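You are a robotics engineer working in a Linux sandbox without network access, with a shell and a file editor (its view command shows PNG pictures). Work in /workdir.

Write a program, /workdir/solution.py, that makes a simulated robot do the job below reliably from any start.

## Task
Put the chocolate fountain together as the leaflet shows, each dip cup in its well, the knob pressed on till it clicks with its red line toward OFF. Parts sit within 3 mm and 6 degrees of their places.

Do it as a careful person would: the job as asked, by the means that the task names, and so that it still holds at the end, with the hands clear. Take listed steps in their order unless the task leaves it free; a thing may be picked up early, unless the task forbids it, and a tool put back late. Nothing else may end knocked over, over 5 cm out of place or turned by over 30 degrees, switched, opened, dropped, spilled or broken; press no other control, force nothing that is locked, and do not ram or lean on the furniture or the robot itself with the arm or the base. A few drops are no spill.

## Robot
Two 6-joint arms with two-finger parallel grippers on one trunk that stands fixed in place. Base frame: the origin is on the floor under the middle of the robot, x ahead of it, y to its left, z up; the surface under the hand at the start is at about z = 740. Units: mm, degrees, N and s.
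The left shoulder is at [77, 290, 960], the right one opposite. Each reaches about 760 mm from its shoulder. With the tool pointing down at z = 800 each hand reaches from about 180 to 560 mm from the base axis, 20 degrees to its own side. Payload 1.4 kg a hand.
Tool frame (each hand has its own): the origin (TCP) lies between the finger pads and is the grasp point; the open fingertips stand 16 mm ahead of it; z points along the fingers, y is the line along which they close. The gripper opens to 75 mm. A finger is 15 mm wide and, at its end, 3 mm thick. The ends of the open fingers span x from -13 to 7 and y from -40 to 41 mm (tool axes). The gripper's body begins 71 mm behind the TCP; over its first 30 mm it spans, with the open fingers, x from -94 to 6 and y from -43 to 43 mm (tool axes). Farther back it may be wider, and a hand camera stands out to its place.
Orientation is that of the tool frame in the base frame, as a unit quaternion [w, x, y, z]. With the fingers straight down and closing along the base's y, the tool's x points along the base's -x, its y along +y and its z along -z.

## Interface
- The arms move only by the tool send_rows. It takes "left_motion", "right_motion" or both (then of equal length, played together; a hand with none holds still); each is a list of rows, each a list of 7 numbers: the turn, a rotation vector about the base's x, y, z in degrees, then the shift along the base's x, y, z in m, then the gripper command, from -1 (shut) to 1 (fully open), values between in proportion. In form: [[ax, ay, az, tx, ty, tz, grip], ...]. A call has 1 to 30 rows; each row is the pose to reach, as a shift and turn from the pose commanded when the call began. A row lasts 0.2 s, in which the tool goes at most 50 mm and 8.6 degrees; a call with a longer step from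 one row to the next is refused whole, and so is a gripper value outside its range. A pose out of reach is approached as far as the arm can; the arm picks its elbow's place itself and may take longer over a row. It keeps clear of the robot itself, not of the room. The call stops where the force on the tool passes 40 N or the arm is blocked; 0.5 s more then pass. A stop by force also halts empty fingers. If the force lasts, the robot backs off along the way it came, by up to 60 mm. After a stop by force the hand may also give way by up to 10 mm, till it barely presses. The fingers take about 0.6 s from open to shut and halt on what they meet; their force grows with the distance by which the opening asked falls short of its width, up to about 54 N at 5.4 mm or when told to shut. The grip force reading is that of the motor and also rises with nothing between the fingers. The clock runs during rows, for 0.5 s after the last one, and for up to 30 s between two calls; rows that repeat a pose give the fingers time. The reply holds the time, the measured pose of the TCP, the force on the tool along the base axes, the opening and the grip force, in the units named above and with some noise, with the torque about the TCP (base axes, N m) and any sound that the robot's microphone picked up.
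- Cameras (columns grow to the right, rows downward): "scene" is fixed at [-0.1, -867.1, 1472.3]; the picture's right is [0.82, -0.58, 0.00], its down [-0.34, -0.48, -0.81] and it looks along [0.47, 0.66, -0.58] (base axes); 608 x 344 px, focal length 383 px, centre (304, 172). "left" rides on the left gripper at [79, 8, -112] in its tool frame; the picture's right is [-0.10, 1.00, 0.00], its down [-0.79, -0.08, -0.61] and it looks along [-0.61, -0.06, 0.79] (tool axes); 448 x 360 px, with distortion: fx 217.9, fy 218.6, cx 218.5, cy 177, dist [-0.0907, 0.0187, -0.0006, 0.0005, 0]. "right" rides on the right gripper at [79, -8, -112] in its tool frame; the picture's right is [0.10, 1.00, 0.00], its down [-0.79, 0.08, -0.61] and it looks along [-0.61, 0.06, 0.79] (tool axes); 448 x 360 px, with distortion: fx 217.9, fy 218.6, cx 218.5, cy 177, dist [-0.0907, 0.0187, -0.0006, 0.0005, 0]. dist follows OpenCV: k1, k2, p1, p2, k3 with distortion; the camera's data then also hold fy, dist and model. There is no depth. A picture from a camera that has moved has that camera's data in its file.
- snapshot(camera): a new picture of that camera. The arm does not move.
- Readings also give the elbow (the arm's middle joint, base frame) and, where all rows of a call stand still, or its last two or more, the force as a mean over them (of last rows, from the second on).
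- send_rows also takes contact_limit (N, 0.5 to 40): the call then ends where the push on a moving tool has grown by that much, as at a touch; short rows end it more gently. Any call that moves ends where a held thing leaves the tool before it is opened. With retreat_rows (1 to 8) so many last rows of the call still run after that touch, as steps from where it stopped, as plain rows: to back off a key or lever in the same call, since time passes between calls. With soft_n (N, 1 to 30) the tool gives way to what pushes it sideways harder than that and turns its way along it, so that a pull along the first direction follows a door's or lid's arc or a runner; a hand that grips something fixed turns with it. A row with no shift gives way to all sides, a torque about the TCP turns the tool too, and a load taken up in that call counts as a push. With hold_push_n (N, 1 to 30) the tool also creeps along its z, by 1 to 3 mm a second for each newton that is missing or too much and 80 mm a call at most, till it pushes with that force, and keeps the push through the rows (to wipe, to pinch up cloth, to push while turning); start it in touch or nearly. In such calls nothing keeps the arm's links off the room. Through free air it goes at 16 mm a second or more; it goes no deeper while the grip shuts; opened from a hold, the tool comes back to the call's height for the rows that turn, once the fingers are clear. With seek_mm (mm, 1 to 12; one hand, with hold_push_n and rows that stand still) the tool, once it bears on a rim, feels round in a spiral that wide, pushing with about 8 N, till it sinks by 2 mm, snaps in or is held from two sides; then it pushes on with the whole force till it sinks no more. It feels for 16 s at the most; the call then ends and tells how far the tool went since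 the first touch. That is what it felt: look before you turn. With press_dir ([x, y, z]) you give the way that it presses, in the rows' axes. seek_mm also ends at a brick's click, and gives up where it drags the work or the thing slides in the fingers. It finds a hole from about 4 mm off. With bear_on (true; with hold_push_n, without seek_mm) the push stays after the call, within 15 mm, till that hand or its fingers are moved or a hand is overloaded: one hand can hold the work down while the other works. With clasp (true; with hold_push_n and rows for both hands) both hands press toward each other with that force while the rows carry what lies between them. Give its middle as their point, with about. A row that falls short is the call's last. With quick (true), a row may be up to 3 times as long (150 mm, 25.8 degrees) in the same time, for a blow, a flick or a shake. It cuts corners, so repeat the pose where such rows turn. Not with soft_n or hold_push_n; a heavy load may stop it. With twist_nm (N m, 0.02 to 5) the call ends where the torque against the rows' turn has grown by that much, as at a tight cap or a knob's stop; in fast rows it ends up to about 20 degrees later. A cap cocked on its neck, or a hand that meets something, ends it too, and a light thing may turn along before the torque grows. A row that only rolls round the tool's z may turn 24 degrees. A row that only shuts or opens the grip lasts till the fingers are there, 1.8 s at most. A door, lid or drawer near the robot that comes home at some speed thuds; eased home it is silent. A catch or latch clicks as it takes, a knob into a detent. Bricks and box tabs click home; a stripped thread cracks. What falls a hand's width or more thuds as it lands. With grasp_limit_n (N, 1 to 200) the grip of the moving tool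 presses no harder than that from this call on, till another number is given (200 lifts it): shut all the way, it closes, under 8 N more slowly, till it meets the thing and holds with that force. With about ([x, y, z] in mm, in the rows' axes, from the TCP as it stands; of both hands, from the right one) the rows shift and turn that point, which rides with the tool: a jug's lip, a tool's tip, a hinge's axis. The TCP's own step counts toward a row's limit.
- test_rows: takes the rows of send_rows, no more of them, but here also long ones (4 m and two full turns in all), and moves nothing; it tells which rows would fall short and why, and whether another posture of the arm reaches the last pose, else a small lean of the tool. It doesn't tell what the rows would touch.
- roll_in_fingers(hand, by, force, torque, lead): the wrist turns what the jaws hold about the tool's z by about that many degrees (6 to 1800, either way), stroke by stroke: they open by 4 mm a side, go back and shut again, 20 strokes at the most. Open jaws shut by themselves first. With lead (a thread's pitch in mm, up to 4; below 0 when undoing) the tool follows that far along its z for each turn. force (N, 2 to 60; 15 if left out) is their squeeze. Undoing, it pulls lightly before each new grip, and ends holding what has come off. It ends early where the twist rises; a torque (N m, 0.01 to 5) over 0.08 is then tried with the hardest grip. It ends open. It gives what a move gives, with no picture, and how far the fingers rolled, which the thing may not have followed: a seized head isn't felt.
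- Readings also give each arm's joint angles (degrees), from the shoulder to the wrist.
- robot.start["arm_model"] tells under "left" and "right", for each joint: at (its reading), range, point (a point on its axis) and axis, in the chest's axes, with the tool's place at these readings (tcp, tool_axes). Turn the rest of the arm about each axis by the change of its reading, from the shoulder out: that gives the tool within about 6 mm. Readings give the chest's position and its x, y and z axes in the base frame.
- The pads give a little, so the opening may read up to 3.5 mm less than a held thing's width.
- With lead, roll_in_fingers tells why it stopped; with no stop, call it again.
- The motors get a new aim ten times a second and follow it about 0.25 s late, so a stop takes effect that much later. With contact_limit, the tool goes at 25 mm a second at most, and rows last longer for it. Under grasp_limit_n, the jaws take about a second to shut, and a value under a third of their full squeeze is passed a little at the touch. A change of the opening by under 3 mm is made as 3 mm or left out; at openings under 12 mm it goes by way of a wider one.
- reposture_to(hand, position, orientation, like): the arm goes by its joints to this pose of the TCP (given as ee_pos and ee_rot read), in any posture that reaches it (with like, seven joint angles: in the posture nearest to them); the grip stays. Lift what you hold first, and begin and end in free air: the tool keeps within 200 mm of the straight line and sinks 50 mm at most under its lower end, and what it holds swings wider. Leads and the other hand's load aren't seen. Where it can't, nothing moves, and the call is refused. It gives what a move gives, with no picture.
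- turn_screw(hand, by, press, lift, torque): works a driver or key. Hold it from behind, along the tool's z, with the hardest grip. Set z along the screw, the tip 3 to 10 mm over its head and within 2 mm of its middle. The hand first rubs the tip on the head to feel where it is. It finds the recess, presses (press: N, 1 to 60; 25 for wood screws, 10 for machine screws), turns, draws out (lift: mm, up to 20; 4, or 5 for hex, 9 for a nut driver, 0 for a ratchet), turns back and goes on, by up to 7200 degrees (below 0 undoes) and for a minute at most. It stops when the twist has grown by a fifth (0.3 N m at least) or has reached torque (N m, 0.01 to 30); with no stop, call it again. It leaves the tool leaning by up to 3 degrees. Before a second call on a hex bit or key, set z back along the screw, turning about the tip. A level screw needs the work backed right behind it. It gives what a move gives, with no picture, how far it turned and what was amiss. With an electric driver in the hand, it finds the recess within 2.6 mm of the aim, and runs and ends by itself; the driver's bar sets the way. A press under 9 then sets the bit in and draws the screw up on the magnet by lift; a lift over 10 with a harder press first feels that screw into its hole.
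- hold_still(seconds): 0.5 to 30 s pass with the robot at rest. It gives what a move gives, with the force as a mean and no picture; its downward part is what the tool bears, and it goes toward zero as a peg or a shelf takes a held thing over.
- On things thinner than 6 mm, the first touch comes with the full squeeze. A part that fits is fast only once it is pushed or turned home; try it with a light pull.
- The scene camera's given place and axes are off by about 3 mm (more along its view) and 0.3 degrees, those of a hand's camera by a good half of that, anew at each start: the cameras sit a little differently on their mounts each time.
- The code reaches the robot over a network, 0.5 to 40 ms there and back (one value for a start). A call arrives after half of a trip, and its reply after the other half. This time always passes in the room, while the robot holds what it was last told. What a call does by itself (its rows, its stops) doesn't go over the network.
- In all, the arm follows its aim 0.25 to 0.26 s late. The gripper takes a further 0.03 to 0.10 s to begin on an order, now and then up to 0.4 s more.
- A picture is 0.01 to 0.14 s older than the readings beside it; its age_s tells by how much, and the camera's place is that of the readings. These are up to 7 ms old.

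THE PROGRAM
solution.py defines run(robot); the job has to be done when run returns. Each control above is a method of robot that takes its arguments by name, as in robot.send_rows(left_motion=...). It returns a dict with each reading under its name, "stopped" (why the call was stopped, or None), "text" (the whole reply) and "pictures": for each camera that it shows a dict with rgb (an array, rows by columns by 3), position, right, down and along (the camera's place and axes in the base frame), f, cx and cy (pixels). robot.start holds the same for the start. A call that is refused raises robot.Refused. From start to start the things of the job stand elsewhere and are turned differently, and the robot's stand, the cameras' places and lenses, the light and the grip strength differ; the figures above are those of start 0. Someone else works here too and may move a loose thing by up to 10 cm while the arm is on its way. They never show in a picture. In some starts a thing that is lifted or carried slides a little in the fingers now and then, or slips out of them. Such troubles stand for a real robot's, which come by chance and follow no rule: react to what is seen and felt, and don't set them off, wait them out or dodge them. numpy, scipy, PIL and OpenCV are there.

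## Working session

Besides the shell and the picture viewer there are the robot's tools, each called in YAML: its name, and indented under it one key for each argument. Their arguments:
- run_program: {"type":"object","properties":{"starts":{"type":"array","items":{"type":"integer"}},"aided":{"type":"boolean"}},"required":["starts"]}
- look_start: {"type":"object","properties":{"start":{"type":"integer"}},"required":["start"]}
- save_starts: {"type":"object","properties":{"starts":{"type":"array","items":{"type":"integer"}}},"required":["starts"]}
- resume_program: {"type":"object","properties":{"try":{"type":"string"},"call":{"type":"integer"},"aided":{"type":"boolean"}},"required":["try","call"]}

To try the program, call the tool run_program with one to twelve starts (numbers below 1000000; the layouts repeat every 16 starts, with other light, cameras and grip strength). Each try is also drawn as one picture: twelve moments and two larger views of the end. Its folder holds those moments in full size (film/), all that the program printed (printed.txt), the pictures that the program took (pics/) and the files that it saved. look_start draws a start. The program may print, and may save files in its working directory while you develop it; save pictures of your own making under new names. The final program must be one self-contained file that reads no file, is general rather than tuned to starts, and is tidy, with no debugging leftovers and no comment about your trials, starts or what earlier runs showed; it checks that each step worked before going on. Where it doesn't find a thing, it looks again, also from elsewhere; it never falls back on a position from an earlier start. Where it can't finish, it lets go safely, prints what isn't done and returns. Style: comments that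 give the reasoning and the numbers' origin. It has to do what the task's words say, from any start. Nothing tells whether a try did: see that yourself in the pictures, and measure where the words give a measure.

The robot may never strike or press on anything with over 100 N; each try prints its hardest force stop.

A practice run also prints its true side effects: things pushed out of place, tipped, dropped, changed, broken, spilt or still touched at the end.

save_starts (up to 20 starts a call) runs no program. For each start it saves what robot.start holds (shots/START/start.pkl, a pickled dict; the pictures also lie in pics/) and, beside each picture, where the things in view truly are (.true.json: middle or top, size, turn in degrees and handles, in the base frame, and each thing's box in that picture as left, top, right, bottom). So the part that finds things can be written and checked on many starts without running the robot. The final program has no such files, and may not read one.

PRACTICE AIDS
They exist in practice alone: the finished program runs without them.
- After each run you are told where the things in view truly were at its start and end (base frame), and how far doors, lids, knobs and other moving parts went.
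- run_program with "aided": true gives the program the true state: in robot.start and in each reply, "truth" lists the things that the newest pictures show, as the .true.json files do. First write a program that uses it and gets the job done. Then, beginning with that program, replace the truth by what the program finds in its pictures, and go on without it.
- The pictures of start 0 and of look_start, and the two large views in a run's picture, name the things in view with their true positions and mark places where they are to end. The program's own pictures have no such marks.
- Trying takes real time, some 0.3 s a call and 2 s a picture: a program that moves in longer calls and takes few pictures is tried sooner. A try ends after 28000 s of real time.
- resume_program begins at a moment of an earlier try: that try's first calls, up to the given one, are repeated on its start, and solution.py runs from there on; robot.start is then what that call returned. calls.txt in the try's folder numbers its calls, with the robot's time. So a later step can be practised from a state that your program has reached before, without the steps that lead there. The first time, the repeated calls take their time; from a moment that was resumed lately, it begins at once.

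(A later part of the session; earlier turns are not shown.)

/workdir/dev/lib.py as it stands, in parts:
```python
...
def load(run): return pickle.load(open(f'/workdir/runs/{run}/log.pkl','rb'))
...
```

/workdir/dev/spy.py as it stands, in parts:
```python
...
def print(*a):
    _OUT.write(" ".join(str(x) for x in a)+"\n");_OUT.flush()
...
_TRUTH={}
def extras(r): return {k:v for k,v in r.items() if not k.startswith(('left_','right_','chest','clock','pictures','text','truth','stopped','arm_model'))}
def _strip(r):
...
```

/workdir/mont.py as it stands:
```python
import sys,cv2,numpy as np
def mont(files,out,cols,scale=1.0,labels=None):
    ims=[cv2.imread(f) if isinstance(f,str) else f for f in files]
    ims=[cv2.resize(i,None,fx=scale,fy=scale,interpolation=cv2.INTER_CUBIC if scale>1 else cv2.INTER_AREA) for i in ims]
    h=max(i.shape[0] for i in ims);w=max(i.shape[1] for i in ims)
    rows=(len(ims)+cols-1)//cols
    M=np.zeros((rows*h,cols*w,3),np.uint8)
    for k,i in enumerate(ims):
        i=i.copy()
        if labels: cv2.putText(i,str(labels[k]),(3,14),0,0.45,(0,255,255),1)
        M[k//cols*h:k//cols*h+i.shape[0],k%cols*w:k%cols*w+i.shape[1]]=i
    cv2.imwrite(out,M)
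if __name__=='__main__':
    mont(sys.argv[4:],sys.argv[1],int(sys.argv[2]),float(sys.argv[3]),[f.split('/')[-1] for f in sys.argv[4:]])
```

```bash
cd /workdir; cut -c1-260 runs/011_start0/out.txt
```

```text
  [1] {"left joints allow a turn about the tool's z of": [120.0, -120.0], "right joints allow a turn about the tool's z of": [120.0, -120.0]}
  [4] {"left joints allow a turn about the tool's z of": [120.0, -120.0], "right joints allow a turn about the tool's z of": [120.0, -120.0]}
  [7] {"left joints allow a turn about the tool's z of": [120.0, -120.0], "right joints allow a turn about the tool's z of": [120.0, -120.0]}
  [10] {"left joints allow a turn about the tool's z of": [120.0, -120.0], "right joints allow a turn about the tool's z of": [120.0, -120.0]}
  [13] {"left joints allow a turn about the tool's z of": [120.0, -120.0], "right joints allow a turn about the tool's z of": [120.0, -120.0]}
  [16] {"left joints allow a turn about the tool's z of": [120.0, -120.0], "right joints allow a turn about the tool's z of": [120.0, -120.0]}
steel [3.5 0. ]
base 0.57189035
holder 0.49002087
leaflet 0.69860905
  [19] {"left joints allow a turn about the tool's z of": [130.0, -120.0], "right joints allow a turn about the tool's z of": [120.0, -120.0]}
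knob 25.4
  direct 33.3 take [13.5 14.1] leave [19.6 20. ]
  plan 33.3 ('left', np.int64(25), np.int64(310), np.int64(360), None)
  [20] {"right joints allow a turn about the tool's z of": [120.0, -120.0]}
  [21] {"left joints allow a turn about the tool's z of": [120.0, -120.0]}
  sightings [(array([ 0.6, -1.8,  0. ]), np.float64(1.0))]
  #22 l n11 base 0.90 rest [-0.1  0.  -0.1] | knob 0.84 nudge [-3.2  1.1  0.   0.   0. ] seat [-96.3  -4.7 -27. ] lean 0.0 | err [-1.3 -0.2 -0.3] tilt 0 yaw 40 
  mark 124.4 world 124.4 red 0.25019622
knob 33.1
  direct 34.4 take [13.7 14.1] leave [19.6 20. ]
  plan 34.4 ('right', np.int64(25), np.int64(40), np.int64(360), None)
  [23] {"left joints allow a turn about the tool's z of": [130.0, -120.0]}
  [24] {"right joints allow a turn about the tool's z of": [120.0, -120.0]}
  sightings [(array([-1.8,  0.9,  0. ]), np.float64(0.92))]
  #25 r n9 base 0.86 rest [-0.1 -0.1 -0. ] | knob 0.94 nudge [-3.1  1.1  0.   0.   0. ] seat [-96.2  -4.7 -27. ] lean 0.0 | err [-1.2 -0.2 -0.2] tilt 0 yaw 40 
  mark 119.0 world 119.0 red 0.30614328
  [26] {"right joints allow a turn about the tool's z of": [120.0, -120.0]}
  [27] {"right joints allow a turn about the tool's z of": [120.0, -120.0]}
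  [28] {"right joints allow a turn about the tool's z of": [120.0, -120.0]}
  settle 3 [-0.2 -0.   0.1] [ 0.2 -0.1 -0.4]
  #29 r n5 base 0.84 rest [-0.   0.2 -0.3] | knob 0.86 nudge [-3.   1.3  0.   0.   0. ] seat [-96.1  -4.4 -27. ] lean 0.0 | err [-1.1  0.1 -0.2] tilt 0 yaw 40 
  [30] {"right joints allow a turn about the tool's z of": [120.0, -120.0]}
  [31] {"right joints allow a turn about the tool's z of": [120.0, -120.0]}
  [32] {"right joints allow a turn about the tool's z of": [120.0, -120.0]}
  [33] {"right joints allow a turn about the tool's z of": [120.0, -120.0]}
  [34] {"right joints allow a turn about the tool's z of": [120.0, -120.0]}
  settle 5 [1.5 1.9 0.6] [-0.   0.3 -0.1]
  [35] {"right joints allow a turn about the tool's z of": [120.0, -120.0]}
  gap 21.2 53.8
  local [ 3.1 -0.  -0.7] [-0.4 -0.  -0.9]
  [36] {"right joints allow a turn about the tool's z of": [120.0, -120.0]}
  #37 r n7 base 0.86 rest [0.1 0.3 0. ] | knob 0.86 nudge [ 0.8 -0.  -0.2  0.5 -0.3] seat [-94.   -4.5  -2.7] lean 0.6 | err [-0.1  0.9 -1. ] tilt 0 yaw 39 
  [38] {"right joints allow a turn about the tool's z of": [90.0, -150.0]}
  #39 r n7 base 0.90 rest [-0.1 -0.2  0.2] | knob 0.81 nudge [ 0.8  0.2 -0.2  0.5 -0.4] seat [-1.2 -0.8 22.7] lean 0.2 | err [ 0.8 -0.2 -1.5] tilt 0 yaw 8 
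  [40] {"right joints allow a turn about the tool's z of": [90.0, -150.0]}
  [41] {"right joints allow a turn about the tool's z of": [90.0, -150.0]}
  [42] {"right joints allow a turn about the tool's z of": [90.0, -150.0]}
  [43] {"right joints allow a turn about the tool's z of": [90.0, -150.0]}
  [44] {"right joints allow a turn about the tool's z of": [90.0, -150.0]}
  settle 5 [-0.  -0.8 -0.6] [ 0.1 -0.2  0.3]
  #45 r n7 base 0.89 rest [-0.  -0.   0.2] | knob 0.81 nudge [ 0.8  0.2 -0.1  0.4 -0.4] seat [-0.4 -0.8 12.5] lean 0.3 | err [ 0.8 -0.2 -0.8] tilt 1 yaw 8 
  [46] {"right joints allow a turn about the tool's z of": [90.0, -150.0]}
  [47] {"right joints allow a turn about the tool's z of": [90.0, -150.0]}
  settle 2 [-0.1  0.3  0.5] [-0.1 -0.2  0.2]
  [48] {"right joints allow a turn about the tool's z of": [90.0, -150.0]}
  down [ 1.6  0.3 -0.8] [0.4, 0.6, 1.7]
  [49] {"right joints allow a turn about the tool's z of": [90.0, -150.0]}
  press 6 [ 1.3  1.1 -1. ] [-2.4, -2.3, 2.8] {"right joints allow a turn about the tool's z of": [90.0, -150.0]}
  [50] {"right joints allow a turn about the tool's z of": [90.0, -150.0]}
  press 12 [ 1.9  0.7 -0.8] [0.2, 0.9, 6.5] {"right joints allow a turn about the tool's z of": [90.0, -150.0]}
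  [51] {"right joints allow a turn about the tool's z of": [90.0, -150.0]}
  press 18 [ 1.9  0.6 -1. ] [-2.1, -0.4, 8.6] {"right joints allow a turn about the tool's z of": [90.0, -150.0]}
  [52] {"right joints allow a turn about the tool's z of": [90.0, -150.0]}
  press 24 [ 1.9  0.6 -1.3] [-2.2, -0.8, 11.4] {"right joints allow a turn about the tool's z of": [90.0, -150.0]}
  [53] {"right joints allow a turn about the tool's z of": [90.0, -150.0]}
  #54 r n7 base 0.87 rest [-0.4 -1.3  0.7] | knob 0.81 nudge [ 0.9  0.3 -0.2  0.4 -0.3] seat [1.5 0.3 0. ] lean 0.3 | err [ 0.6 -0.2 -1.2] tilt 0 yaw 8 
  [55] {"right joints allow a turn about the tool's z of": [90.0, -150.0]}
  [56] {"right joints allow a turn about the tool's z of": [90.0, -150.0]}
  #57 r n11 base 0.86 rest [-0.5 -0.5  0.5] | knob 0.94 nudge [-0.4 -0.4 -0.3  0.6 -0.4] seat [ 1.   0.1 -0.3] lean 0.7 | err [ 0.  -0.4 -0.5] tilt 0 yaw 8 
  mark 117.5 world 86.4 red 0.32026845
teal cup 83.1
  direct 8.9 take [inf 0.7] leave [6.  7.9]
  plan 8.9 ('right', np.int64(40), np.int64(340), np.int64(400), None)
  [58] {"left joints allow a turn about the tool's z of": [130.0, -120.0]}
  [59] {"right joints allow a turn about the tool's z of": [120.0, -110.0]}
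  sightings [(array([-1.4,  0.8,  0. ]), np.float64(1.0))]
  #60 r n2 base -1.00 rest [-0.1  0.   0.4] | teal cup 0.72 nudge [ 7.7 -4.7  0.   0.   0. ] seat [ 103.4 -621.6  -10. ] lean 0.0 | err [ 0.  -2.2  0. ] tilt 0 
  [61] {"right joints allow a turn about the tool's z of": [120.0, -110.0]}
  settle 1 [-1.1 -0.5  0.6] [-0.2 -0.   0. ]
  #62 r n1 base -1.00 rest [-0.3 -0.5  0.2] | teal cup 0.83 nudge [ 7.5 -4.7  0.   0.   0. ] seat [ 103.3 -621.7  -10. ] lean 0.0 | err [-0.1 -2.3  0. ] tilt 0 
  [63] {"right joints allow a turn about the tool's z of": [120.0, -110.0]}
  settle 1 [0.7 0.1 0.1] [ 0.1 -0.1  0. ]
  [64] {"right joints allow a turn about the tool's z of": [120.0, -110.0]}
  gap 45.5 24.1
  local [ 0.8  1.7 -1.1] [-0.6  0.  -0.8]
  [65] {"right joints allow a turn about the tool's z of": [120.0, -110.0]}
  #66 r n1 base -1.00 rest [-0.2 -0.4  0.1] | teal cup 0.74 nudge [0.5 0.6 0.4 0.2 0.6] seat [ 102.9 -619.8   15.4] lean 0.5 | err [-0.3 -0.5  2.4] tilt 0 
  [67] {"right joints allow a turn about the tool's z of": [120.0, -120.0]}
  [68] {"right joints allow a turn about the tool's z of": [120.0, -110.0]}
  #69 r n6 base 0.77 rest [ 0.1 -0.4 -0.2] | teal cup 0.70 nudge [0.5 0.6 0.4 0.3 0.5] seat [-0.9 -4.1 28.8] lean 0.5 | err [-1.8 -0.1  0.8] tilt 0 
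  [70] {"right joints allow a turn about the tool's z of": [120.0, -120.0]}
  [71] {"right joints allow a turn about the tool's z of": [120.0, -120.0]}
  [72] {"right joints allow a turn about the tool's z of": [120.0, -110.0]}
  [73] {"right joints allow a turn about the tool's z of": [120.0, -110.0]}
  settle 4 [-0.3  0.3 -0.1] [ 0.1 -0.  -0.1]
  #74 r n5 base 0.84 rest [ 0.4 -0.5 -0.5] | teal cup 0.72 nudge [0.5 0.6 0.3 0.3 0.5] seat [-0.9 -0.5 19.9] lean 0.2 | err [-1.8 -0.5  1.9] tilt 1 
  [75] {"right joints allow a turn about the tool's z of": [120.0, -120.0]}
  [76] {"right joints allow a turn about the tool's z of": [120.0, -120.0]}
  [77] {"right joints allow a turn about the tool's z of": [120.0, -120.0]}
  [78] {"right joints allow a turn about the tool's z of": [120.0, -110.0]}
  [79] {"right joints allow a turn about the tool's z of": [120.0, -120.0]}
  settle 5 [ 0.9 -0.2 -0.4] [-0.1  0.1  0.2]
  [80] {"right joints allow a turn about the tool's z of": [120.0, -110.0]}
  down [1.1 1.4 3.1] [-2.3, -1.1, 1.5]
  #81 r n5 base 0.76 rest [-0.   0.2 -0.6] | teal cup 0.80 nudge [0.5 0.6 0.3 0.3 0.5] seat [0.2 2.  3.9] lean 0.3 | err [-1.7 -0.1  1.9] tilt 0 
  [82] {"right joints allow a turn about the tool's z of": [120.0, -110.0]}
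  [83] {"right joints allow a turn about the tool's z of": [120.0, -120.0]}
  #84 r n7 base 0.89 rest [ 0.3  0.7 -0.2] | teal cup 0.78 nudge [ 0.6 -1.3 -0.7  1.   0.3] seat [1.5 2.  3.1] lean 1.0 | err [0.1 0.7 1.1] tilt 0 
pink cup 122.3
  direct 6.9 take [inf  0.] leave [6.1 6.9]
  plan 6.9 ('right', np.int64(25), np.int64(350), np.int64(400), None)
  [85] {"left joints allow a turn about the tool's z of": [130.0, -120.0]}
  [86] {"right joints allow a turn about the tool's z of": [120.0, -120.0]}
  sightings [(array([ 1.8, -1.2,  0. ]), np.float64(0.82))]
  #87 r n6 base 0.79 rest [ 0.5  0.5 -0.2] | pink cup 0.57 nudge [2.1 0.2 0.  0.  0. ] seat [  60.9 -477.7  -10. ] lean 0.0 | err [ 0.1 -0.1  0. ] tilt 0 [('yellow cup', 0.39)]
  [88] {"right joints allow a turn about the tool's z of": [120.0, -120.0]}
  settle 1 [ 0.9 -0.1  1.7] [ 0.1  0.4 -0.1]
  #89 r n6 base 0.25 rest [ 0.3 -0.4  0. ] | pink cup 0.59 nudge [1.8 0.4 0.  0.  0. ] seat [  60.6 -477.5  -10. ] lean 0.0 | err [-0.3  0.1  0. ] tilt 0 [('base', 0.25)]
  [90] {"right joints allow a turn about the tool's z of": [120.0, -120.0]}
  [91] {"right joints allow a turn about the tool's z of": [120.0, -120.0]}
  [92] {"right joints allow a turn about the tool's z of": [120.0, -120.0]}
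  [93] {"right joints allow a turn about the tool's z of": [120.0, -120.0]}
  [94] {"right joints allow a turn about the tool's z of": [120.0, -120.0]}
  settle 5 [-0.3  1.3 -0.6] [-0.1 -0.1 -0.1]
  [95] {"right joints allow a turn about the tool's z of": [120.0, -120.0]}
  gap 45.2 23.0
  local [-1.2 -0.4  0.4] [-0.4  0.  -0.9]
  [96] {"right joints allow a turn about the tool's z of": [120.0, -120.0], 'heard': 'crack'}
  #97 r n5 base 0.42 rest [ 0.1 -0.3  0.4] | pink cup 0.64 nudge [-0.5  0.5  0.4 -0.4  0.7] seat [  59.5 -475.9   14.4] lean 0.8 | err [-0.9 -1.1  0.4] tilt 0 [('base', 0.42)]
  [98] {"right joints allow a turn about the tool's z of": [110.0, -120.0]}
  #99 r n8 base 0.81 rest [ 0.1 -0.5 -0. ] | pink cup 0.67 nudge [-0.6  0.5  0.4 -0.4  0.7] seat [-1.2 -3.2 31.7] lean 0.4 | err [-1.1  0.1  1.7] tilt 1 
  [100] {"right joints allow a turn about the tool's z of": [110.0, -120.0]}
  [101] {"right joints allow a turn about the tool's z of": [110.0, -120.0]}
  [102] {"right joints allow a turn about the tool's z of": [110.0, -120.0]}
  [103] {"right joints allow a turn about the tool's z of": [110.0, -120.0]}
  [104] {"right joints allow a turn about the tool's z of": [110.0, -120.0]}
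  settle 5 [ 1.2 -0.2  0.5] [ 0.   0.2 -0.1]
  #105 r n8 base 0.77 rest [0.3 1.1 0.1] | pink cup 0.59 nudge [-0.7  0.6  0.5 -0.4  0.7] seat [-0.8  1.  20.5] lean 0.2 | err [-1.6  0.1  1.5] tilt 1 
  [106] {"right joints allow a turn about the tool's z of": [110.0, -120.0]}
  [107] {"right joints allow a turn about the tool's z of": [110.0, -120.0]}
  [108] {"right joints allow a turn about the tool's z of": [110.0, -120.0]}
  [109] {"right joints allow a turn about the tool's z of": [110.0, -120.0]}
  [110] {"right joints allow a turn about the tool's z of": [110.0, -120.0]}
  settle 5 [-0.6  0.5 -1. ] [ 0.2  0.1 -0.1]
  [111] {"right joints allow a turn about the tool's z of": [110.0, -120.0]}
  down [0.9 1.3 3.6] [0.5, 1.2, 3.4]
  #112 r n8 base 0.80 rest [ 0.2  1.  -0. ] | pink cup 0.56 nudge [-0.7  0.6  0.5 -0.4  0.7] seat [0.5 1.6 3.8] lean 0.3 | err [-1.3  0.6  1.8] tilt 0 
  [113] {"right joints allow a turn about the tool's z of": [110.0, -120.0]}
  [114] {"right joints allow a turn about the tool's z of": [110.0, -120.0]}
  #115 r n9 base 0.79 rest [0.1 1.2 0.7] | pink cup 0.74 nudge [ 0.4 -0.7 -0.5  0.5  0.5] seat [1.3 1.6 3.3] lean 0.7 | err [0.8 0.7 1.3] tilt 0 
purple cup 164.2
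  direct 6.0 take [inf  0.] leave [9.1 6. ]
  plan 6.0 ('right', np.int64(25), np.int64(0), np.int64(20), None)
  [116] {"left joints allow a turn about the tool's z of": [130.0, -120.0]}
  [117] {"right joints allow a turn about the tool's z of": [120.0, -120.0]}
  sightings [(array([-0.6,  0.2,  0. ]), np.float64(0.9))]
  #118 r n5 base 0.92 rest [-0.2  0.8  0.3] | purple cup 0.56 nudge [3.5 0.7 0.  0.  0. ] seat [  15.1 -157.   -10. ] lean 0.0 | err [-0.3 -0.7  0. ] tilt 0 
  [119] {"right joints allow a turn about the tool's z of": [120.0, -120.0]}
  settle 1 [ 0.3 -1.   1. ] [-0.1  0.2  0.2]
  #120 r n4 base 0.88 rest [-1.   0.8  0.7] | purple cup 0.60 nudge [3.2 0.8 0.  0.  0. ] seat [  14.9 -156.9  -10. ] lean 0.0 | err [-0.6 -0.6  0. ] tilt 0 
  [121] {"right joints allow a turn about the tool's z of": [120.0, -120.0]}
  gap 44.4 20.0
  local [ 3.3 -0.4 -0.6] [-0.4  0.  -0.9]
  [122] {"right joints allow a turn about the tool's z of": [120.0, -120.0], 'heard': 'crack'}
  #123 r n5 base 0.92 rest [-0.4  0.   0.8] | purple cup 0.61 nudge [ 0.3  0.3  0.3 -0.4  0.7] seat [  12.5 -156.6   13.5] lean 1.1 | err [-0.6  1.1  0.5] tilt 0 
  [124] {"right joints allow a turn about the tool's z of": [120.0, -120.0]}
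  #125 r n6 base 0.88 rest [-0.3 -0.6 -1. ] | purple cup 0.58 nudge [ 0.2  0.3  0.4 -0.5  0.7] seat [-1.8  0.2 31.9] lean 0.5 | err [-1.9  0.2  1.9] tilt 1 
  [126] {"right joints allow a turn about the tool's z of": [120.0, -120.0]}
  [127] {"right joints allow a turn about the tool's z of": [120.0, -120.0]}
  [128] {"right joints allow a turn about the tool's z of": [120.0, -120.0]}
  [129] {"right joints allow a turn about the tool's z of": [120.0, -120.0]}
  settle 4 [-0.2  0.   0.9] [0.2 0.4 0.1]
  #130 r n6 base 0.90 rest [ 0.4 -1.  -0.7] | purple cup 0.60 nudge [ 0.2  0.3  0.4 -0.5  0.7] seat [-0.7 -0.6 20.6] lean 0.4 | err [-2.1  0.3  1.6] tilt 1 
  [131] {"right joints allow a turn about the tool's z of": [120.0, -120.0]}
  [132] {"right joints allow a turn about the tool's z of": [120.0, -120.0]}
  settle 2 [-0.2 -0.1 -0.1] [-0.1 -0.1  0.1]
  [133] {"right joints allow a turn about the tool's z of": [120.0, -120.0]}
  down [ 0.3 -0.2 12.5] [0.2, -0.3, 8.9]
  #134 r n6 base 0.89 rest [-0.1 -0.3 -1.4] | purple cup 0.55 nudge [ 0.1  0.4  0.4 -0.5  0.7] seat [ 0.   0.4 13.6] lean 0.2 | err [-2.3  0.1  1.6] tilt 1 
  [135] {"right joints allow a turn about the tool's z of": [120.0, -120.0]}
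  [136] {"right joints allow a turn about the tool's z of": [120.0, -120.0]}
  #137 r n10 base 0.90 rest [-0.4  0.6 -0.5] | purple cup 0.43 nudge [-0.8  0.6 -1.1  0.1 -1.2] seat [-1.   0.7 12.5] lean 1.2 | err [-1.5 -1.7 10.5] tilt 0 
< truncated lines 184-297 >
...e [0.2 4.6 0.  0.  0. ] seat [  99.   437.7 -155. ] lean 0.0 | err [ 0.3  0.1 -0. ] tilt 0 
  [218] {"left joints allow a turn about the tool's z of": [120.0, -110.0]}
  [219] {"left joints allow a turn about the tool's z of": [120.0, -120.0]}
  [220] {"left joints allow a turn about the tool's z of": [120.0, -110.0]}
  [221] {"left joints allow a turn about the tool's z of": [120.0, -110.0]}
  [222] {"left joints allow a turn about the tool's z of": [120.0, -110.0]}
  settle 5 [-2.4 -1.6 -2.6] [ 0.2 -0.4 -0.1]
  [223] {"left joints allow a turn about the tool's z of": [120.0, -110.0]}
  gap 38.3 53.2
  local [-1.3 -0.4 -0.4] [-0.6 -0.  -0.8]
  [224] {"left joints allow a turn about the tool's z of": [120.0, -110.0]}
  #225 l n2 base -1.00 rest [ 0.3 -0.   0.3] | large tier 0.75 nudge [ 1.4 -0.1  0.5 -0.2 -0.1] seat [  94.5  437.1 -137.5] lean 1.2 | err [0.1 0.7 1.5] tilt 2 
  [226] {"left joints allow a turn about the tool's z of": [120.0, -120.0]}
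  #227 l n9 base 0.85 rest [-0.2  0.3  0.2] | large tier 0.79 nudge [ 1.4 -0.   0.5 -0.1 -0.1] seat [ 0.6  3.5 17. ] lean 1.2 | err [-0.3 -0.7  0.9] tilt 1 [('yellow cup', 0.26), ('basin', 0.41)]
  [228] {"left joints allow a turn about the tool's z of": [120.0, -120.0]}
  [229] {"left joints allow a turn about the tool's z of": [120.0, -120.0]}
  [230] {"left joints allow a turn about the tool's z of": [120.0, -120.0]}
  [231] {"left joints allow a turn about the tool's z of": [110.0, -120.0]}
  [232] {"left joints allow a turn about the tool's z of": [120.0, -120.0]}
  settle 5 [1.2 0.4 0.1] [0.  0.2 0. ]
  #233 l n9 base 0.89 rest [-0.2  0.3  0.1] | large tier 0.82 nudge [ 1.4 -0.   0.5 -0.1 -0.1] seat [ 2.1  0.4 10.7] lean 0.2 | err [-0.4 -0.7  0.7] tilt 0 [('yellow cup', 0.24)]
  [234] {"left joints allow a turn about the tool's z of": [120.0, -120.0]}
  settle 1 [-0.1  0.3  0.3] [-0.1 -0.1  0.2]
  [235] {"left joints allow a turn about the tool's z of": [120.0, -120.0]}
  down [-0.5  0.2  0.7] [-1.0, -0.2, -0.7]
  #236 l n9 base 0.86 rest [-0.4  0.1  0. ] | large tier 0.76 nudge [ 1.4 -0.   0.6 -0.1 -0.1] seat [ 0.5 -0.   0.7] lean 0.3 | err [0.1 0.1 0.7] tilt 0 [('yellow cup', 0.22), ('basin', 0.4)]
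  [237] {"left joints allow a turn about the tool's z of": [120.0, -120.0]}
  [238] {"left joints allow a turn about the tool's z of": [110.0, -120.0]}
  #239 l n10 base 0.81 rest [-0.9 -0.5 -0.8] | large tier 0.88 nudge [-0.5  0.6 -1.8  0.1 -0.2] seat [ 0.6  0.8 -1.1] lean 0.2 | err [-0.9  0.8  1.9] tilt 0 [('yellow cup', 0.31)]
short sleeve 328.7
  direct 22.4 take [12.1 22.8] leave [9.4 9.8]
  plan 22.4 ('left', np.int64(35), np.int64(350), np.int64(690), None)
  [240] {"right joints allow a turn about the tool's z of": [120.0, -120.0]}
  [241] {"left joints allow a turn about the tool's z of": [130.0, -110.0]}
  sightings [(array([ 1.7, -1.2,  0. ]), np.float64(1.0))]
  #242 l n11 base 0.76 rest [ 0.1  0.7 -0.2] | short sleeve 0.84 nudge [-4.5  2.1  0.   0.   0. ] seat [ -49.5  226.2 -180. ] lean 0.0 | err [ 0.  -0.4 -0. ] tilt 0 
  [243] {"left joints allow a turn about the tool's z of": [120.0, -110.0]}
  [244] {"left joints allow a turn about the tool's z of": [120.0, -110.0]}
  [245] {"left joints allow a turn about the tool's z of": [120.0, -110.0]}
  settle 3 [0.4 0.7 0.5] [ 0.1 -0.2  0.2]
  #246 l n8 base 0.64 rest [-0.  -0.8  0.3] | short sleeve 0.87 nudge [-4.6  2.2  0.   0.   0. ] seat [ -49.5  226.3 -180. ] lean 0.0 | err [-0.  -0.3 -0. ] tilt 0 [('basin', 0.3)]
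  [247] {"left joints allow a turn about the tool's z of": [120.0, -110.0]}
  gap 40.3 53.6
  local [ 0.9  0.7 -0.2] [-0.6 -0.  -0.8]
  [248] {"left joints allow a turn about the tool's z of": [120.0, -110.0]}
  #249 l n9 base 0.68 rest [ 0.1 -0.   0.5] | short sleeve 0.92 nudge [ 1.  -0.5  0.2 -0.8 -1.3] seat [ -48.4  226.2 -153.4] lean 1.7 | err [ 0.7 -0.2 -0.4] tilt 0 [('basin', 0.28)]
  [250] {"left joints allow a turn about the tool's z of": [130.0, -110.0]}
  #251 l n9 base 0.78 rest [-0.7  1.   0.4] | short sleeve 0.82 nudge [ 1.2 -0.7  0.1 -0.8 -1.2] seat [ 2.9  1.  22.4] lean 0.3 | err [ 0.6 -0.1  0.4] tilt 1 [('yellow cup', 0.31), ('basin', 0.31)]
  [252] {"left joints allow a turn about the tool's z of": [130.0, -110.0]}
  [253] {"left joints allow a turn about the tool's z of": [130.0, -110.0]}
  [254] {"left joints allow a turn about the tool's z of": [130.0, -110.0]}
  [255] {"left joints allow a turn about the tool's z of": [130.0, -110.0]}
  [256] {"left joints allow a turn about the tool's z of": [130.0, -110.0]}
  settle 5 [0.7 0.8 4. ] [ 0.3  0.1 -0. ]
  #257 l n9 base 0.83 rest [ 0.2 -0.4  1. ] | short sleeve 0.83 nudge [ 1.2 -0.7  0.1 -0.8 -1.2] seat [ 1.  -0.1 13.5] lean 0.3 | err [0.6 0.  0.5] tilt 1 [('yellow cup', 0.29), ('basin', 0.43)]
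  [258] {"left joints allow a turn about the tool's z of": [130.0, -110.0]}
  [259] {"left joints allow a turn about the tool's z of": [130.0, -110.0]}
  [260] {"left joints allow a turn about the tool's z of": [130.0, -110.0]}
  settle 3 [-0.   0.2  0.3] [-0.1  0.  -0. ]
  [261] {"left joints allow a turn about the tool's z of": [130.0, -110.0]}
  down [ 0.6 -0.1 -1.2] [7.6, -5.9, 1.8]
  #262 l n9 base 0.64 rest [-0.1  0.2  0.6] | short sleeve 0.78 nudge [ 1.3 -0.7  0.  -0.7 -1.2] seat [ 1.3 -0.6 -1.8] lean 0.1 | err [ 0.8 -0.6  0.2] tilt 1 [('yellow cup', 0.29), ('basin', 0.43)]
  [263] {"left joints allow a turn about the tool's z of": [130.0, -110.0]}
  [264] {"left joints allow a turn about the tool's z of": [130.0, -110.0]}
  #265 l n10 base 0.93 rest [-0.6  0.6 -0.3] | short sleeve 0.92 nudge [-0.4 -0.2 -1.4 -0.5 -0.8] seat [ 0.9 -0.7 -3.2] lean 0.9 | err [ 0.3 -0.5  0.8] tilt 0 [('yellow cup', 0.3)]
medium tier 360.6
  direct 12.8 take [6.9 5.9] leave [5.9 5.7]
  plan 12.8 ('left', np.int64(40), np.int64(290), np.int64(330), None)
  [266] {"right joints allow a turn about the tool's z of": [120.0, -120.0]}
  [267] {"left joints allow a turn about the tool's z of": [120.0, -120.0]}
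  sightings [(array([-2.1, -6.4,  0. ]), np.float64(0.72))]
  #268 l n4 base -1.00 rest [-0.1  0.3  0.5] | medium tier 0.88 nudge [1.3 4.6 0.  0.  0. ] seat [-184.1 -270.1 -203. ] lean 0.0 | err [-1.4 -0.1  0. ] tilt 0 
  [269] {"left joints allow a turn about the tool's z of": [120.0, -120.0]}
  settle 1 [-0.7 -0.2  0.8] [-0.   0.   0.2]
  #270 l n3 base -1.00 rest [ 0.2 -0.1  0.4] | medium tier 0.84 nudge [1.4 4.8 0.  0.  0. ] seat [-184.  -269.8 -203. ] lean 0.0 | err [-1.3  0.2  0. ] tilt 0 
  [271] {"left joints allow a turn about the tool's z of": [120.0, -120.0]}
  gap 40.9 53.7
  local [0.7 1.5 0.4] [-0.6  0.  -0.8]
  [272] {"left joints allow a turn about the tool's z of": [120.0, -120.0]}
  #273 l n3 base -1.00 rest [ 0.6 -0.4  0.7] | medium tier 0.87 nudge [-0.2  0.3  0.7 -0.5 -0.3] seat [-186.2 -264.4 -185.4] lean 1.1 | err [-0.1  0.6  0.6] tilt 1 
  [274] {"left joints allow a turn about the tool's z of": [130.0, -110.0]}
  #275 l n9 base -1.00 rest [-0.4 -1.7 -0.9] | medium tier 0.84 nudge [-0.3  0.2  0.8 -0.8 -0.1] seat [-3.3 -2.2 16.5] lean 0.7 | err [ 0.3 -0.1  1.5] tilt 1 [('yellow cup', 0.19), ('basin', 0.29)]
  [276] {"left joints allow a turn about the tool's z of": [130.0, -110.0]}
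  [277] {"left joints allow a turn about the tool's z of": [130.0, -110.0]}
  [278] {"left joints allow a turn about the tool's z of": [120.0, -110.0]}
  [279] {"left joints allow a turn about the tool's z of": [120.0, -110.0]}
  [280] {"left joints allow a turn about the tool's z of": [130.0, -110.0]}
  settle 5 [0.1 0.9 1.5] [ 0.  -0.1 -0.2]
  #281 l n9 base -1.00 rest [-0.2 -1.5 -0.9] | medium tier 0.87 nudge [-0.4  0.2  0.8 -0.8 -0.1] seat [ 0.6  0.9 12.2] lean 0.1 | err [ 0.2 -0.1  1.2] tilt 1 [('yellow cup', 0.17), ('basin', 0.43)]
  [282] {"left joints allow a turn about the tool's z of": [120.0, -110.0]}
  [283] {"left joints allow a turn about the tool's z of": [130.0, -110.0]}
  [284] {"left joints allow a turn about the tool's z of": [120.0, -110.0]}
  [285] {"left joints allow a turn about the tool's z of": [130.0, -110.0]}
  [286] {"left joints allow a turn about the tool's z of": [120.0, -110.0]}
  settle 5 [-0.6  1.1 -0.3] [-0.1 -0.2  0.1]
  [287] {"left joints allow a turn about the tool's z of": [130.0, -110.0]}
  down [-0.5 -0.9 -0.2] [3.1, -1.9, -0.4]
  #288 l n9 base -1.00 rest [-0.3  0.5 -0.6] | medium tier 0.84 nudge [-0.4  0.2  0.8 -0.8 -0. ] seat [ 1.   0.5 -0.2] lean 0.3 | err [-0.5 -0.5  1.8] tilt 1 [('yellow cup', 0.2)]
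  [289] {"left joints allow a turn about the tool's z of": [130.0, -110.0]}
  [290] {"left joints allow a turn about the tool's z of": [130.0, -110.0]}
  #291 l n7 base -1.00 rest [-0.5  0.3 -0.2] | medium tier 0.78 nudge [-0.6  0.7 -2.9  0.   0.1] seat [ 0.1  0.5 -3.2] lean 0.1 | err [-1.3 -0.4  1.8] tilt 0 
short sleeve 395.1
  direct 21.7 take [11.5 11.4] leave [9.  9.4]
  plan 21.7 ('left', np.int64(40), np.int64(310), np.int64(330), None)
  [292] {"right joints allow a turn about the tool's z of": [120.0, -120.0]}
  [293] {"left joints allow a turn about the tool's z of": [130.0, -110.0]}
  sightings [(array([ 0. , -1.4,  0. ]), np.float64(1.0))]
  #294 l n13 base 0.72 rest [ 0.  -0.  -0.1] | short sleeve 0.92 nudge [-3.9 -0.3  0.   0.   0. ] seat [-180.5  -82.2 -228. ] lean 0.0 | err [-1.   0.4  0. ] tilt 0 [('basin', 0.34)]
  [295] {"left joints allow a turn about the tool's z of": [130.0, -110.0]}
  [296] {"left joints allow a turn about the tool's z of": [130.0, -110.0]}
  settle 2 [ 0.5 -0.2  1.8] [ 0.2  0.1 -0.1]
  #297 l n8 base 0.68 rest [ 0.6 -1.4 -0. ] | short sleeve 0.57 nudge [-3.8 -0.2  0.   0.   0. ] seat [-180.4  -82.1 -228. ] lean 0.0 | err [-0.9  0.5  0. ] tilt 0 [('basin', 0.18)]
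  [298] {"left joints allow a turn about the tool's z of": [130.0, -110.0]}
  gap 39.1 53.6
  local [-0.3  1.6  1.6] [-0.6 -0.  -0.8]
  [299] {"left joints allow a turn about the tool's z of": [130.0, -110.0]}
  #300 l n12 base 0.70 rest [ 0.8 -2.1  0.6] | short sleeve 0.83 nudge [-0.4  0.1  0.2 -0.8 -0.6] seat [-180.6  -83.4 -203.2] lean 0.9 | err [-0.3 -0.6 -0.2] tilt 1 [('basin', 0.27), ('long sleeve', 0.44)]
  [301] {"left joints allow a turn about the tool's z of": [130.0, -110.0]}
  #302 l n9 base 0.81 rest [-0.5 -0.5 -0.2] | short sleeve 0.86 nudge [-0.5  0.1  0.3 -0.8 -0.5] seat [ 0.8 -0.9 23. ] lean 0.1 | err [ 0.3 -0.9  1. ] tilt 1 [('yellow cup', 0.15)]
  [303] {"left joints allow a turn about the tool's z of": [130.0, -110.0]}
  [304] {"left joints allow a turn about the tool's z of": [130.0, -110.0]}
  [305] {"left joints allow a turn about the tool's z of": [130.0, -110.0]}
  [306] {"left joints allow a turn about the tool's z of": [130.0, -110.0]}
  [307] {"left joints allow a turn about the tool's z of": [130.0, -110.0]}
  settle 5 [-0.7 -2.  -0. ] [ 0.4 -0.3  0. ]
  #308 l n8 base -1.00 rest [-0.4  0.3 -0.1] | short sleeve 0.87 nudge [-0.6  0.1  0.3 -0.7 -0.5] seat [ 0.3 -1.2 10.9] lean 0.2 | err [-0.1 -1.1  1.9] tilt 2 [('yellow cup', 0.06)]
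  [309] {"left joints allow a turn about the tool's z of": [120.0, -110.0]}
  [310] {"left joints allow a turn about the tool's z of": [130.0, -110.0]}
  [311] {"left joints allow a turn about the tool's z of": [130.0, -110.0]}
  [312] {"left joints allow a turn about the tool's z of": [120.0, -110.0]}
  [313] {"left joints allow a turn about the tool's z of": [130.0, -110.0]}
  settle 5 [ 0.4  0.6 -0.4] [ 0.1 -0.4 -0.1]
  [314] {"left joints allow a turn about the tool's z of": [120.0, -110.0]}
  down [ 0.3 -0.4  0.8] [2.9, -1.1, 0.9]
  #315 l n9 base -1.00 rest [-0.4  0.1 -0.1] | short sleeve 0.87 nudge [-0.7  0.2  0.3 -0.7 -0.5] seat [ 1.2 -0.4  0.6] lean 0.6 | err [-0.3 -1.4  1.6] tilt 1 [('yellow cup', 0.13)]
  [316] {"left joints allow a turn about the tool's z of": [120.0, -110.0]}
  [317] {"left joints allow a turn about the tool's z of": [130.0, -110.0]}
  #318 l n7 base -1.00 rest [-0.7  0.4  0.2] | short sleeve 0.57 nudge [-0.6  0.1 -1.8  0.2  0. ] seat [ 0.6 -0.6 -1.2] lean 0.2 | err [ 0.2 -1.6  4.8] tilt 0 
small tier 428.7
  direct 14.2 take [inf 5.7] leave [7.3 7.2]
  plan 14.2 ('right', np.int64(45), np.int64(330), np.int64(390), None)
  [319] {"left joints allow a turn about the tool's z of": [130.0, -120.0]}
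  [320] {"right joints allow a turn about the tool's z of": [120.0, -130.0]}
  sightings []
  #321 r n3 base -1.00 rest [ 0.  -0.  -0.3] | small tier 0.92 nudge [-1.2 -4.2  0.   0.   0. ] seat [-102.1 -453.1 -251. ] lean 0.0 | err [-1.1 -0.1  0. ] tilt 0 
  [322] {"right joints allow a turn about the tool's z of": [120.0, -120.0]}
  settle 1 [-0.2 -0.4 -0.2] [-0.1 -0.1  0.1]
  #323 r n3 base -1.00 rest [-0.4  0.7 -0.7] | small tier 0.88 nudge [-1.3 -4.6  0.   0.   0. ] seat [-102.2 -453.5 -251. ] lean 0.0 | err [-1.2 -0.5  0. ] tilt 0 
  [324] {"right joints allow a turn about the tool's z of": [120.0, -120.0]}
  gap 40.9 53.7
  local [ 1.2 -0.7 -0.2] [-0.7 -0.  -0.7]
  [325] {"right joints allow a turn about the tool's z of": [120.0, -120.0]}
  #326 r n3 base -1.00 rest [-0.2  0.2 -0.1] | small tier 0.89 nudge [ 0.5 -1.2  0.1 -0.4 -0.7] seat [-103.7 -452.9 -228.2] lean 0.1 | err [ 0.3  0.3 -0.2] tilt 1 
  [327] {"right joints allow a turn about the tool's z of": [120.0, -120.0]}
  #328 r n5 base -1.00 rest [-0.9 -1.2 -0.9] | small tier 0.89 nudge [ 0.6 -1.3  0.1 -0.5 -0.8] seat [-0.6 -4.  17.9] lean 0.6 | err [-0.1 -0.8  1.9] tilt 2 
  [329] {"right joints allow a turn about the tool's z of": [120.0, -120.0]}
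  [330] {"right joints allow a turn about the tool's z of": [120.0, -120.0]}
  [331] {"right joints allow a turn about the tool's z of": [120.0, -120.0]}
  [332] {"right joints allow a turn about the tool's z of": [120.0, -120.0]}
  [333] {"right joints allow a turn about the tool's z of": [120.0, -120.0]}
  settle 5 [-0.3 -1.1 -1.6] [-0.   0.1  0.2]
  #334 r n5 base -1.00 rest [-0.9 -0.5 -1.1] | small tier 0.87 nudge [ 0.7 -1.4  0.1 -0.5 -0.7] seat [-1.  -0.9 10.1] lean 0.2 | err [-0.5 -0.8  2.1] tilt 1 
  [335] {"right joints allow a turn about the tool's z of": [120.0, -120.0]}
  [336] {"right joints allow a turn about the tool's z of": [120.0, -120.0]}
  [337] {"right joints allow a turn about the tool's z of": [120.0, -120.0]}
  [338] {"right joints allow a turn about the tool's z of": [120.0, -120.0]}
  [339] {"right joints allow a turn about the tool's z of": [120.0, -120.0]}
  settle 5 [ 2.  -1.8  0.8] [0.2 0.2 0.1]
  [340] {"right joints allow a turn about the tool's z of": [120.0, -120.0]}
  down [0.2 2.3 0.9] [4.5, 2.1, 1.4]
  #341 r n5 base -1.00 rest [-0.6 -1.4 -0.9] | small tier 0.91 nudge [ 0.7 -1.4  0.  -0.5 -0.7] seat [0.2 1.2 1.1] lean 0.6 | err [-0.2 -0.8  2.1] tilt 1 
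  [342] {"right joints allow a turn about the tool's z of": [120.0, -120.0]}
  [343] {"right joints allow a turn about the tool's z of": [120.0, -120.0]}
  #344 r n4 base -1.00 rest [-0.6 -0.8 -0.4] | small tier 0.35 nudge [ 0.6 -0.6  1.5 -0.1  0.7] seat [1.1 1.4 2.6] lean 0.7 | err [-0.3  1.6  9.6] tilt 0 [('short sleeve', 0.07)]
```

View /workdir/runs/011_start0/film.png

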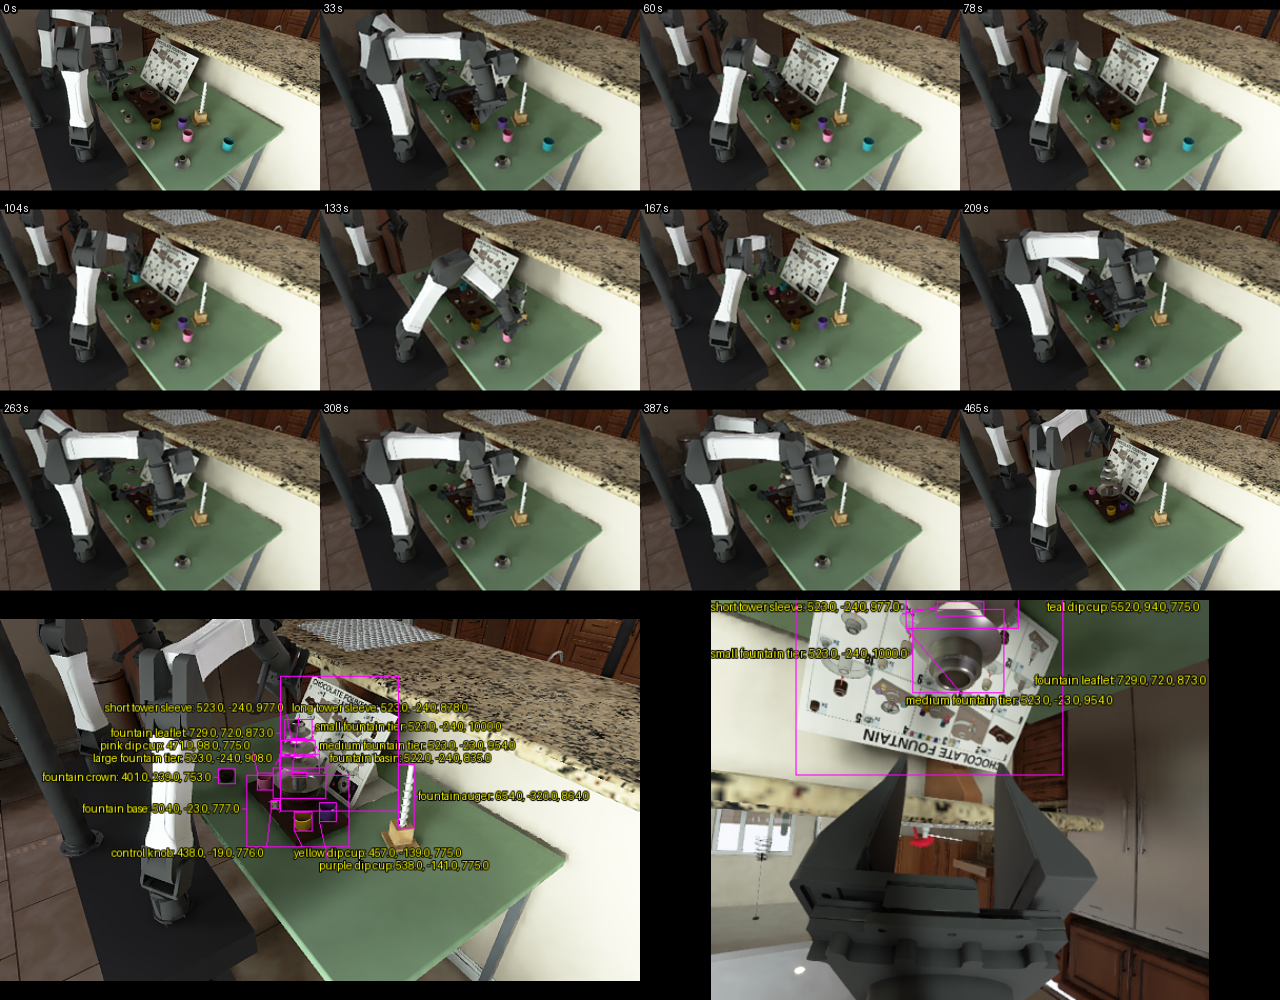

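```bash
cd /workdir; sed -i "s/def extras(r): return {k:v for k,v in r.items() if not k.startswith(('left_','right_',/def extras(r): return {k:v for k,v in r.items() if not k.startswith(('left_','right_','left joints','right joints',/" dev/spy.py
cat > solution.py <<'E'
import numpy as np
def run(robot):
    def show(r):
        print(r['clock'],r['right_ee_pos'],r['right_force'],r['right_moment'],r['stopped'],{k:v for k,v in r.items() if not k.startswith(('left','right','chest','clock','pictures','text','truth','stopped','arm_model'))})
    show(robot.start)
    for f in (10,15,20,25,30):
        r=robot.send_rows(right_motion=[[0,0,0,0,0,0,-1]]*8,hold_push_n=f,press_dir=[0,0,-1]);show(r)
    print(r['text'])
    r=robot.hold_still(seconds=1);show(r)
    r=robot.send_rows(right_motion=[[0,0,0,0,0,0,-1]]*3);show(r)
    r=robot.send_rows(right_motion=[[0,0,0,0,0,0,0]]*3);show(r)
    r=robot.send_rows(right_motion=[[0,0,0,0,0,0.03,0]]*3);show(r)
    robot.snapshot(camera='right')
E
python3 - <<'E'
import pickle,cv2,numpy as np,sys
sys.path.insert(0,'/workdir')
from mont import mont
L=pickle.load(open('runs/011_start0/calls.pkl','rb'))
for i in (64,65,67,68,80,95,96,98,111,121,122,124,133): r=L[i][2];print(i,L[i][1].get('grasp_limit_n'),r['right_finger_gap'],r['right_gripper_force'],r.get('heard'))
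mont([cv2.imread(f'runs/011_start0/pics/{i:03d}_{s}.png')[::-1,::-1].copy() for i,s in((22,'left'),(25,'right'),(29,'right'),(37,'right'),(45,'right'),(57,'right'))],'v/a.png',3,1.2)
E
```

```text
64 25 45.5 24.1 None
65 None 43.8 21.6 None
67 None 43.8 22.1 None
68 None 43.8 22.0 None
80 None 43.8 21.2 None
95 25 45.2 23.0 None
96 None 43.5 21.7 crack
98 None 43.5 21.5 None
111 None 43.2 21.6 None
121 25 44.4 20.0 None
122 None 43.5 21.8 crack
124 None 43.5 21.3 None
133 None 43.5 21.0 None[ WARN:0@0.016] global loadsave.cpp:275 findDecoder imread_('runs/011_start0/pics/022_left.png'): can't open/read file: check file path/integrity
Traceback (most recent call last):
  File "<stdin>", line 6, in <module>
TypeError: 'NoneType' object is not subscriptable
```

resume_program:
  try: "011_start0"
  call: 48
  aided: true

```text
start 0: the program ran to its end; ended at 87 s after 10 calls; force stops 0; side effects: fountain base is still touched; picture: runs/012_start0/film.png
truly, at the start (base frame, mm): fountain base middle [504.0, -23.0, 777.0], turned -93.0 degrees; fountain basin middle [407.0, 392.0, 769.0], turned -115.0 degrees; long tower sleeve middle [366.0, 131.0, 762.0], turned 65.0 degrees; large fountain tier middle [643.0, 408.0, 756.0], turned -152.0 degrees; short tower sleeve middle [484.0, 205.0, 755.0], turned 178.0 degrees; medium fountain tier middle [325.0, -284.0, 756.0], turned 108.0 degrees; short tower sleeve middle [338.0, -97.0, 755.0], turned 59.0 degrees; small fountain tier middle [397.0, -471.0, 756.0], turned -35.0 degrees; fountain auger middle [654.0, -320.0, 864.0], turned -113.0 degrees; fountain crown middle [401.0, 239.0, 753.0], turned 143.0 degrees; pink dip cup middle [506.0, -383.0, 763.0], turned -25.0 degrees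; teal dip cup middle [621.0, -531.0, 763.0], turned -4.0 degrees; yellow dip cup middle [426.0, -230.0, 763.0], turned 7.0 degrees; purple dip cup middle [545.0, -300.0, 763.0], turned -55.0 degrees; control knob middle [342.0, -19.0, 749.0], turned -53.0 degrees; fountain leaflet middle [729.0, 72.0, 873.0], turned -90.0 degrees
truly, at the end (base frame, mm): fountain base middle [504.0, -22.0, 777.0], turned -93.0 degrees; fountain basin middle [407.0, 392.0, 769.0], turned -115.0 degrees; long tower sleeve middle [366.0, 131.0, 762.0], turned 65.0 degrees; large fountain tier middle [643.0, 408.0, 756.0], turned -152.0 degrees; short tower sleeve middle [484.0, 205.0, 755.0], turned 178.0 degrees; medium fountain tier middle [325.0, -284.0, 756.0], turned 108.0 degrees; short tower sleeve middle [338.0, -97.0, 755.0], turned 59.0 degrees; small fountain tier middle [397.0, -471.0, 756.0], turned -35.0 degrees; fountain auger middle [654.0, -320.0, 864.0], turned -113.0 degrees; fountain crown middle [401.0, 239.0, 753.0], turned 143.0 degrees; pink dip cup middle [506.0, -383.0, 763.0], turned -25.0 degrees; teal dip cup middle [621.0, -531.0, 763.0], turned -4.0 degrees; yellow dip cup middle [426.0, -230.0, 763.0], turned 7.0 degrees; purple dip cup middle [545.0, -300.0, 763.0], turned -55.0 degrees; control knob middle [438.0, -19.0, 775.0], turned -85.0 degrees; fountain leaflet middle [729.0, 72.0, 873.0], turned -90.0 degrees
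70.7 [437.8, -26.0, 788.7] [1.6, 1.4, 1.7] [-0.03, 0.11, -0.01] None {}
72.8 [437.7, -25.6, 787.9] [-1.9, -0.6, 10.6] [0.03, 0.01, -0.05] None {}
74.9 [437.3, -25.6, 786.6] [-3.7, -2.0, 14.8] [0.14, 0.01, -0.01] None {'heard': 'snap'}
77.1 [437.3, -25.6, 786.1] [-7.9, -4.3, 19.5] [0.25, -0.03, -0.07] None {}
79.2 [437.5, -26.1, 785.7] [-10.7, -6.3, 25.0] [0.22, -0.04, -0.05] None {}
81.3 [437.3, -25.7, 784.7] [-13.2, -8.3, 29.4] [0.28, -0.07, -0.03] None {}
clock: 81.3
left_ee_pos: [304.7, 457.3, 1045.0]
left_ee_rot: [0.129, -0.324, 0.937, 0.034]
left_force: [1.1, -1.1, 0.5]
left_mean force: [0.3, -0.34, -0.49]
left_moment: [-0.01, 0.02, 0.02]
left_finger_gap: 41.5
left_gripper_force: 0.1
left_joint angles: [-33.4, 1.3, 0.0, 87.7, 75.7, 90.2, 4.8]
left_elbow: [81.9, 314.1, 1224.0]
right_ee_pos: [437.3, -25.7, 784.7]
right_ee_rot: [0.198, -0.09, 0.976, -0.006]
right_force: [-13.2, -8.3, 29.4]
right_mean force: [-12.82, -8.39, 28.71]
right_moment: [0.28, -0.07, -0.03]
right_finger_gap: 21.2
right_gripper_force: 53.8
right_joint angles: [38.3, 44.4, 0.0, 88.7, 27.7, 102.8, 25.5]
right_elbow: [220.9, -173.1, 1148.8]
right joints allow a turn about the tool's z of: [90.0, -150.0]
chest position: [-0.7, -0.0, 959.9]
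chest axes: [[1.0, 0.0, 0.0007], [0.0, 1.0, 0.0001], [-0.0007, -0.0001, 1.0]]
82.9 [437.4, -25.7, 784.7] [-12.6, -9.3, 29.6] [0.31, -0.09, -0.06] None {}
84.0 [437.4, -25.7, 784.7] [-12.7, -7.7, 29.0] [0.29, -0.04, -0.06] None {}
85.3 [445.1, -20.9, 777.6] [-10.6, -8.0, 25.3] [0.52, 0.0, 0.12] None {}
86.5 [444.9, -21.1, 778.7] [-0.3, -0.5, 12.2] [0.11, 0.1, 0.11] None {}
```

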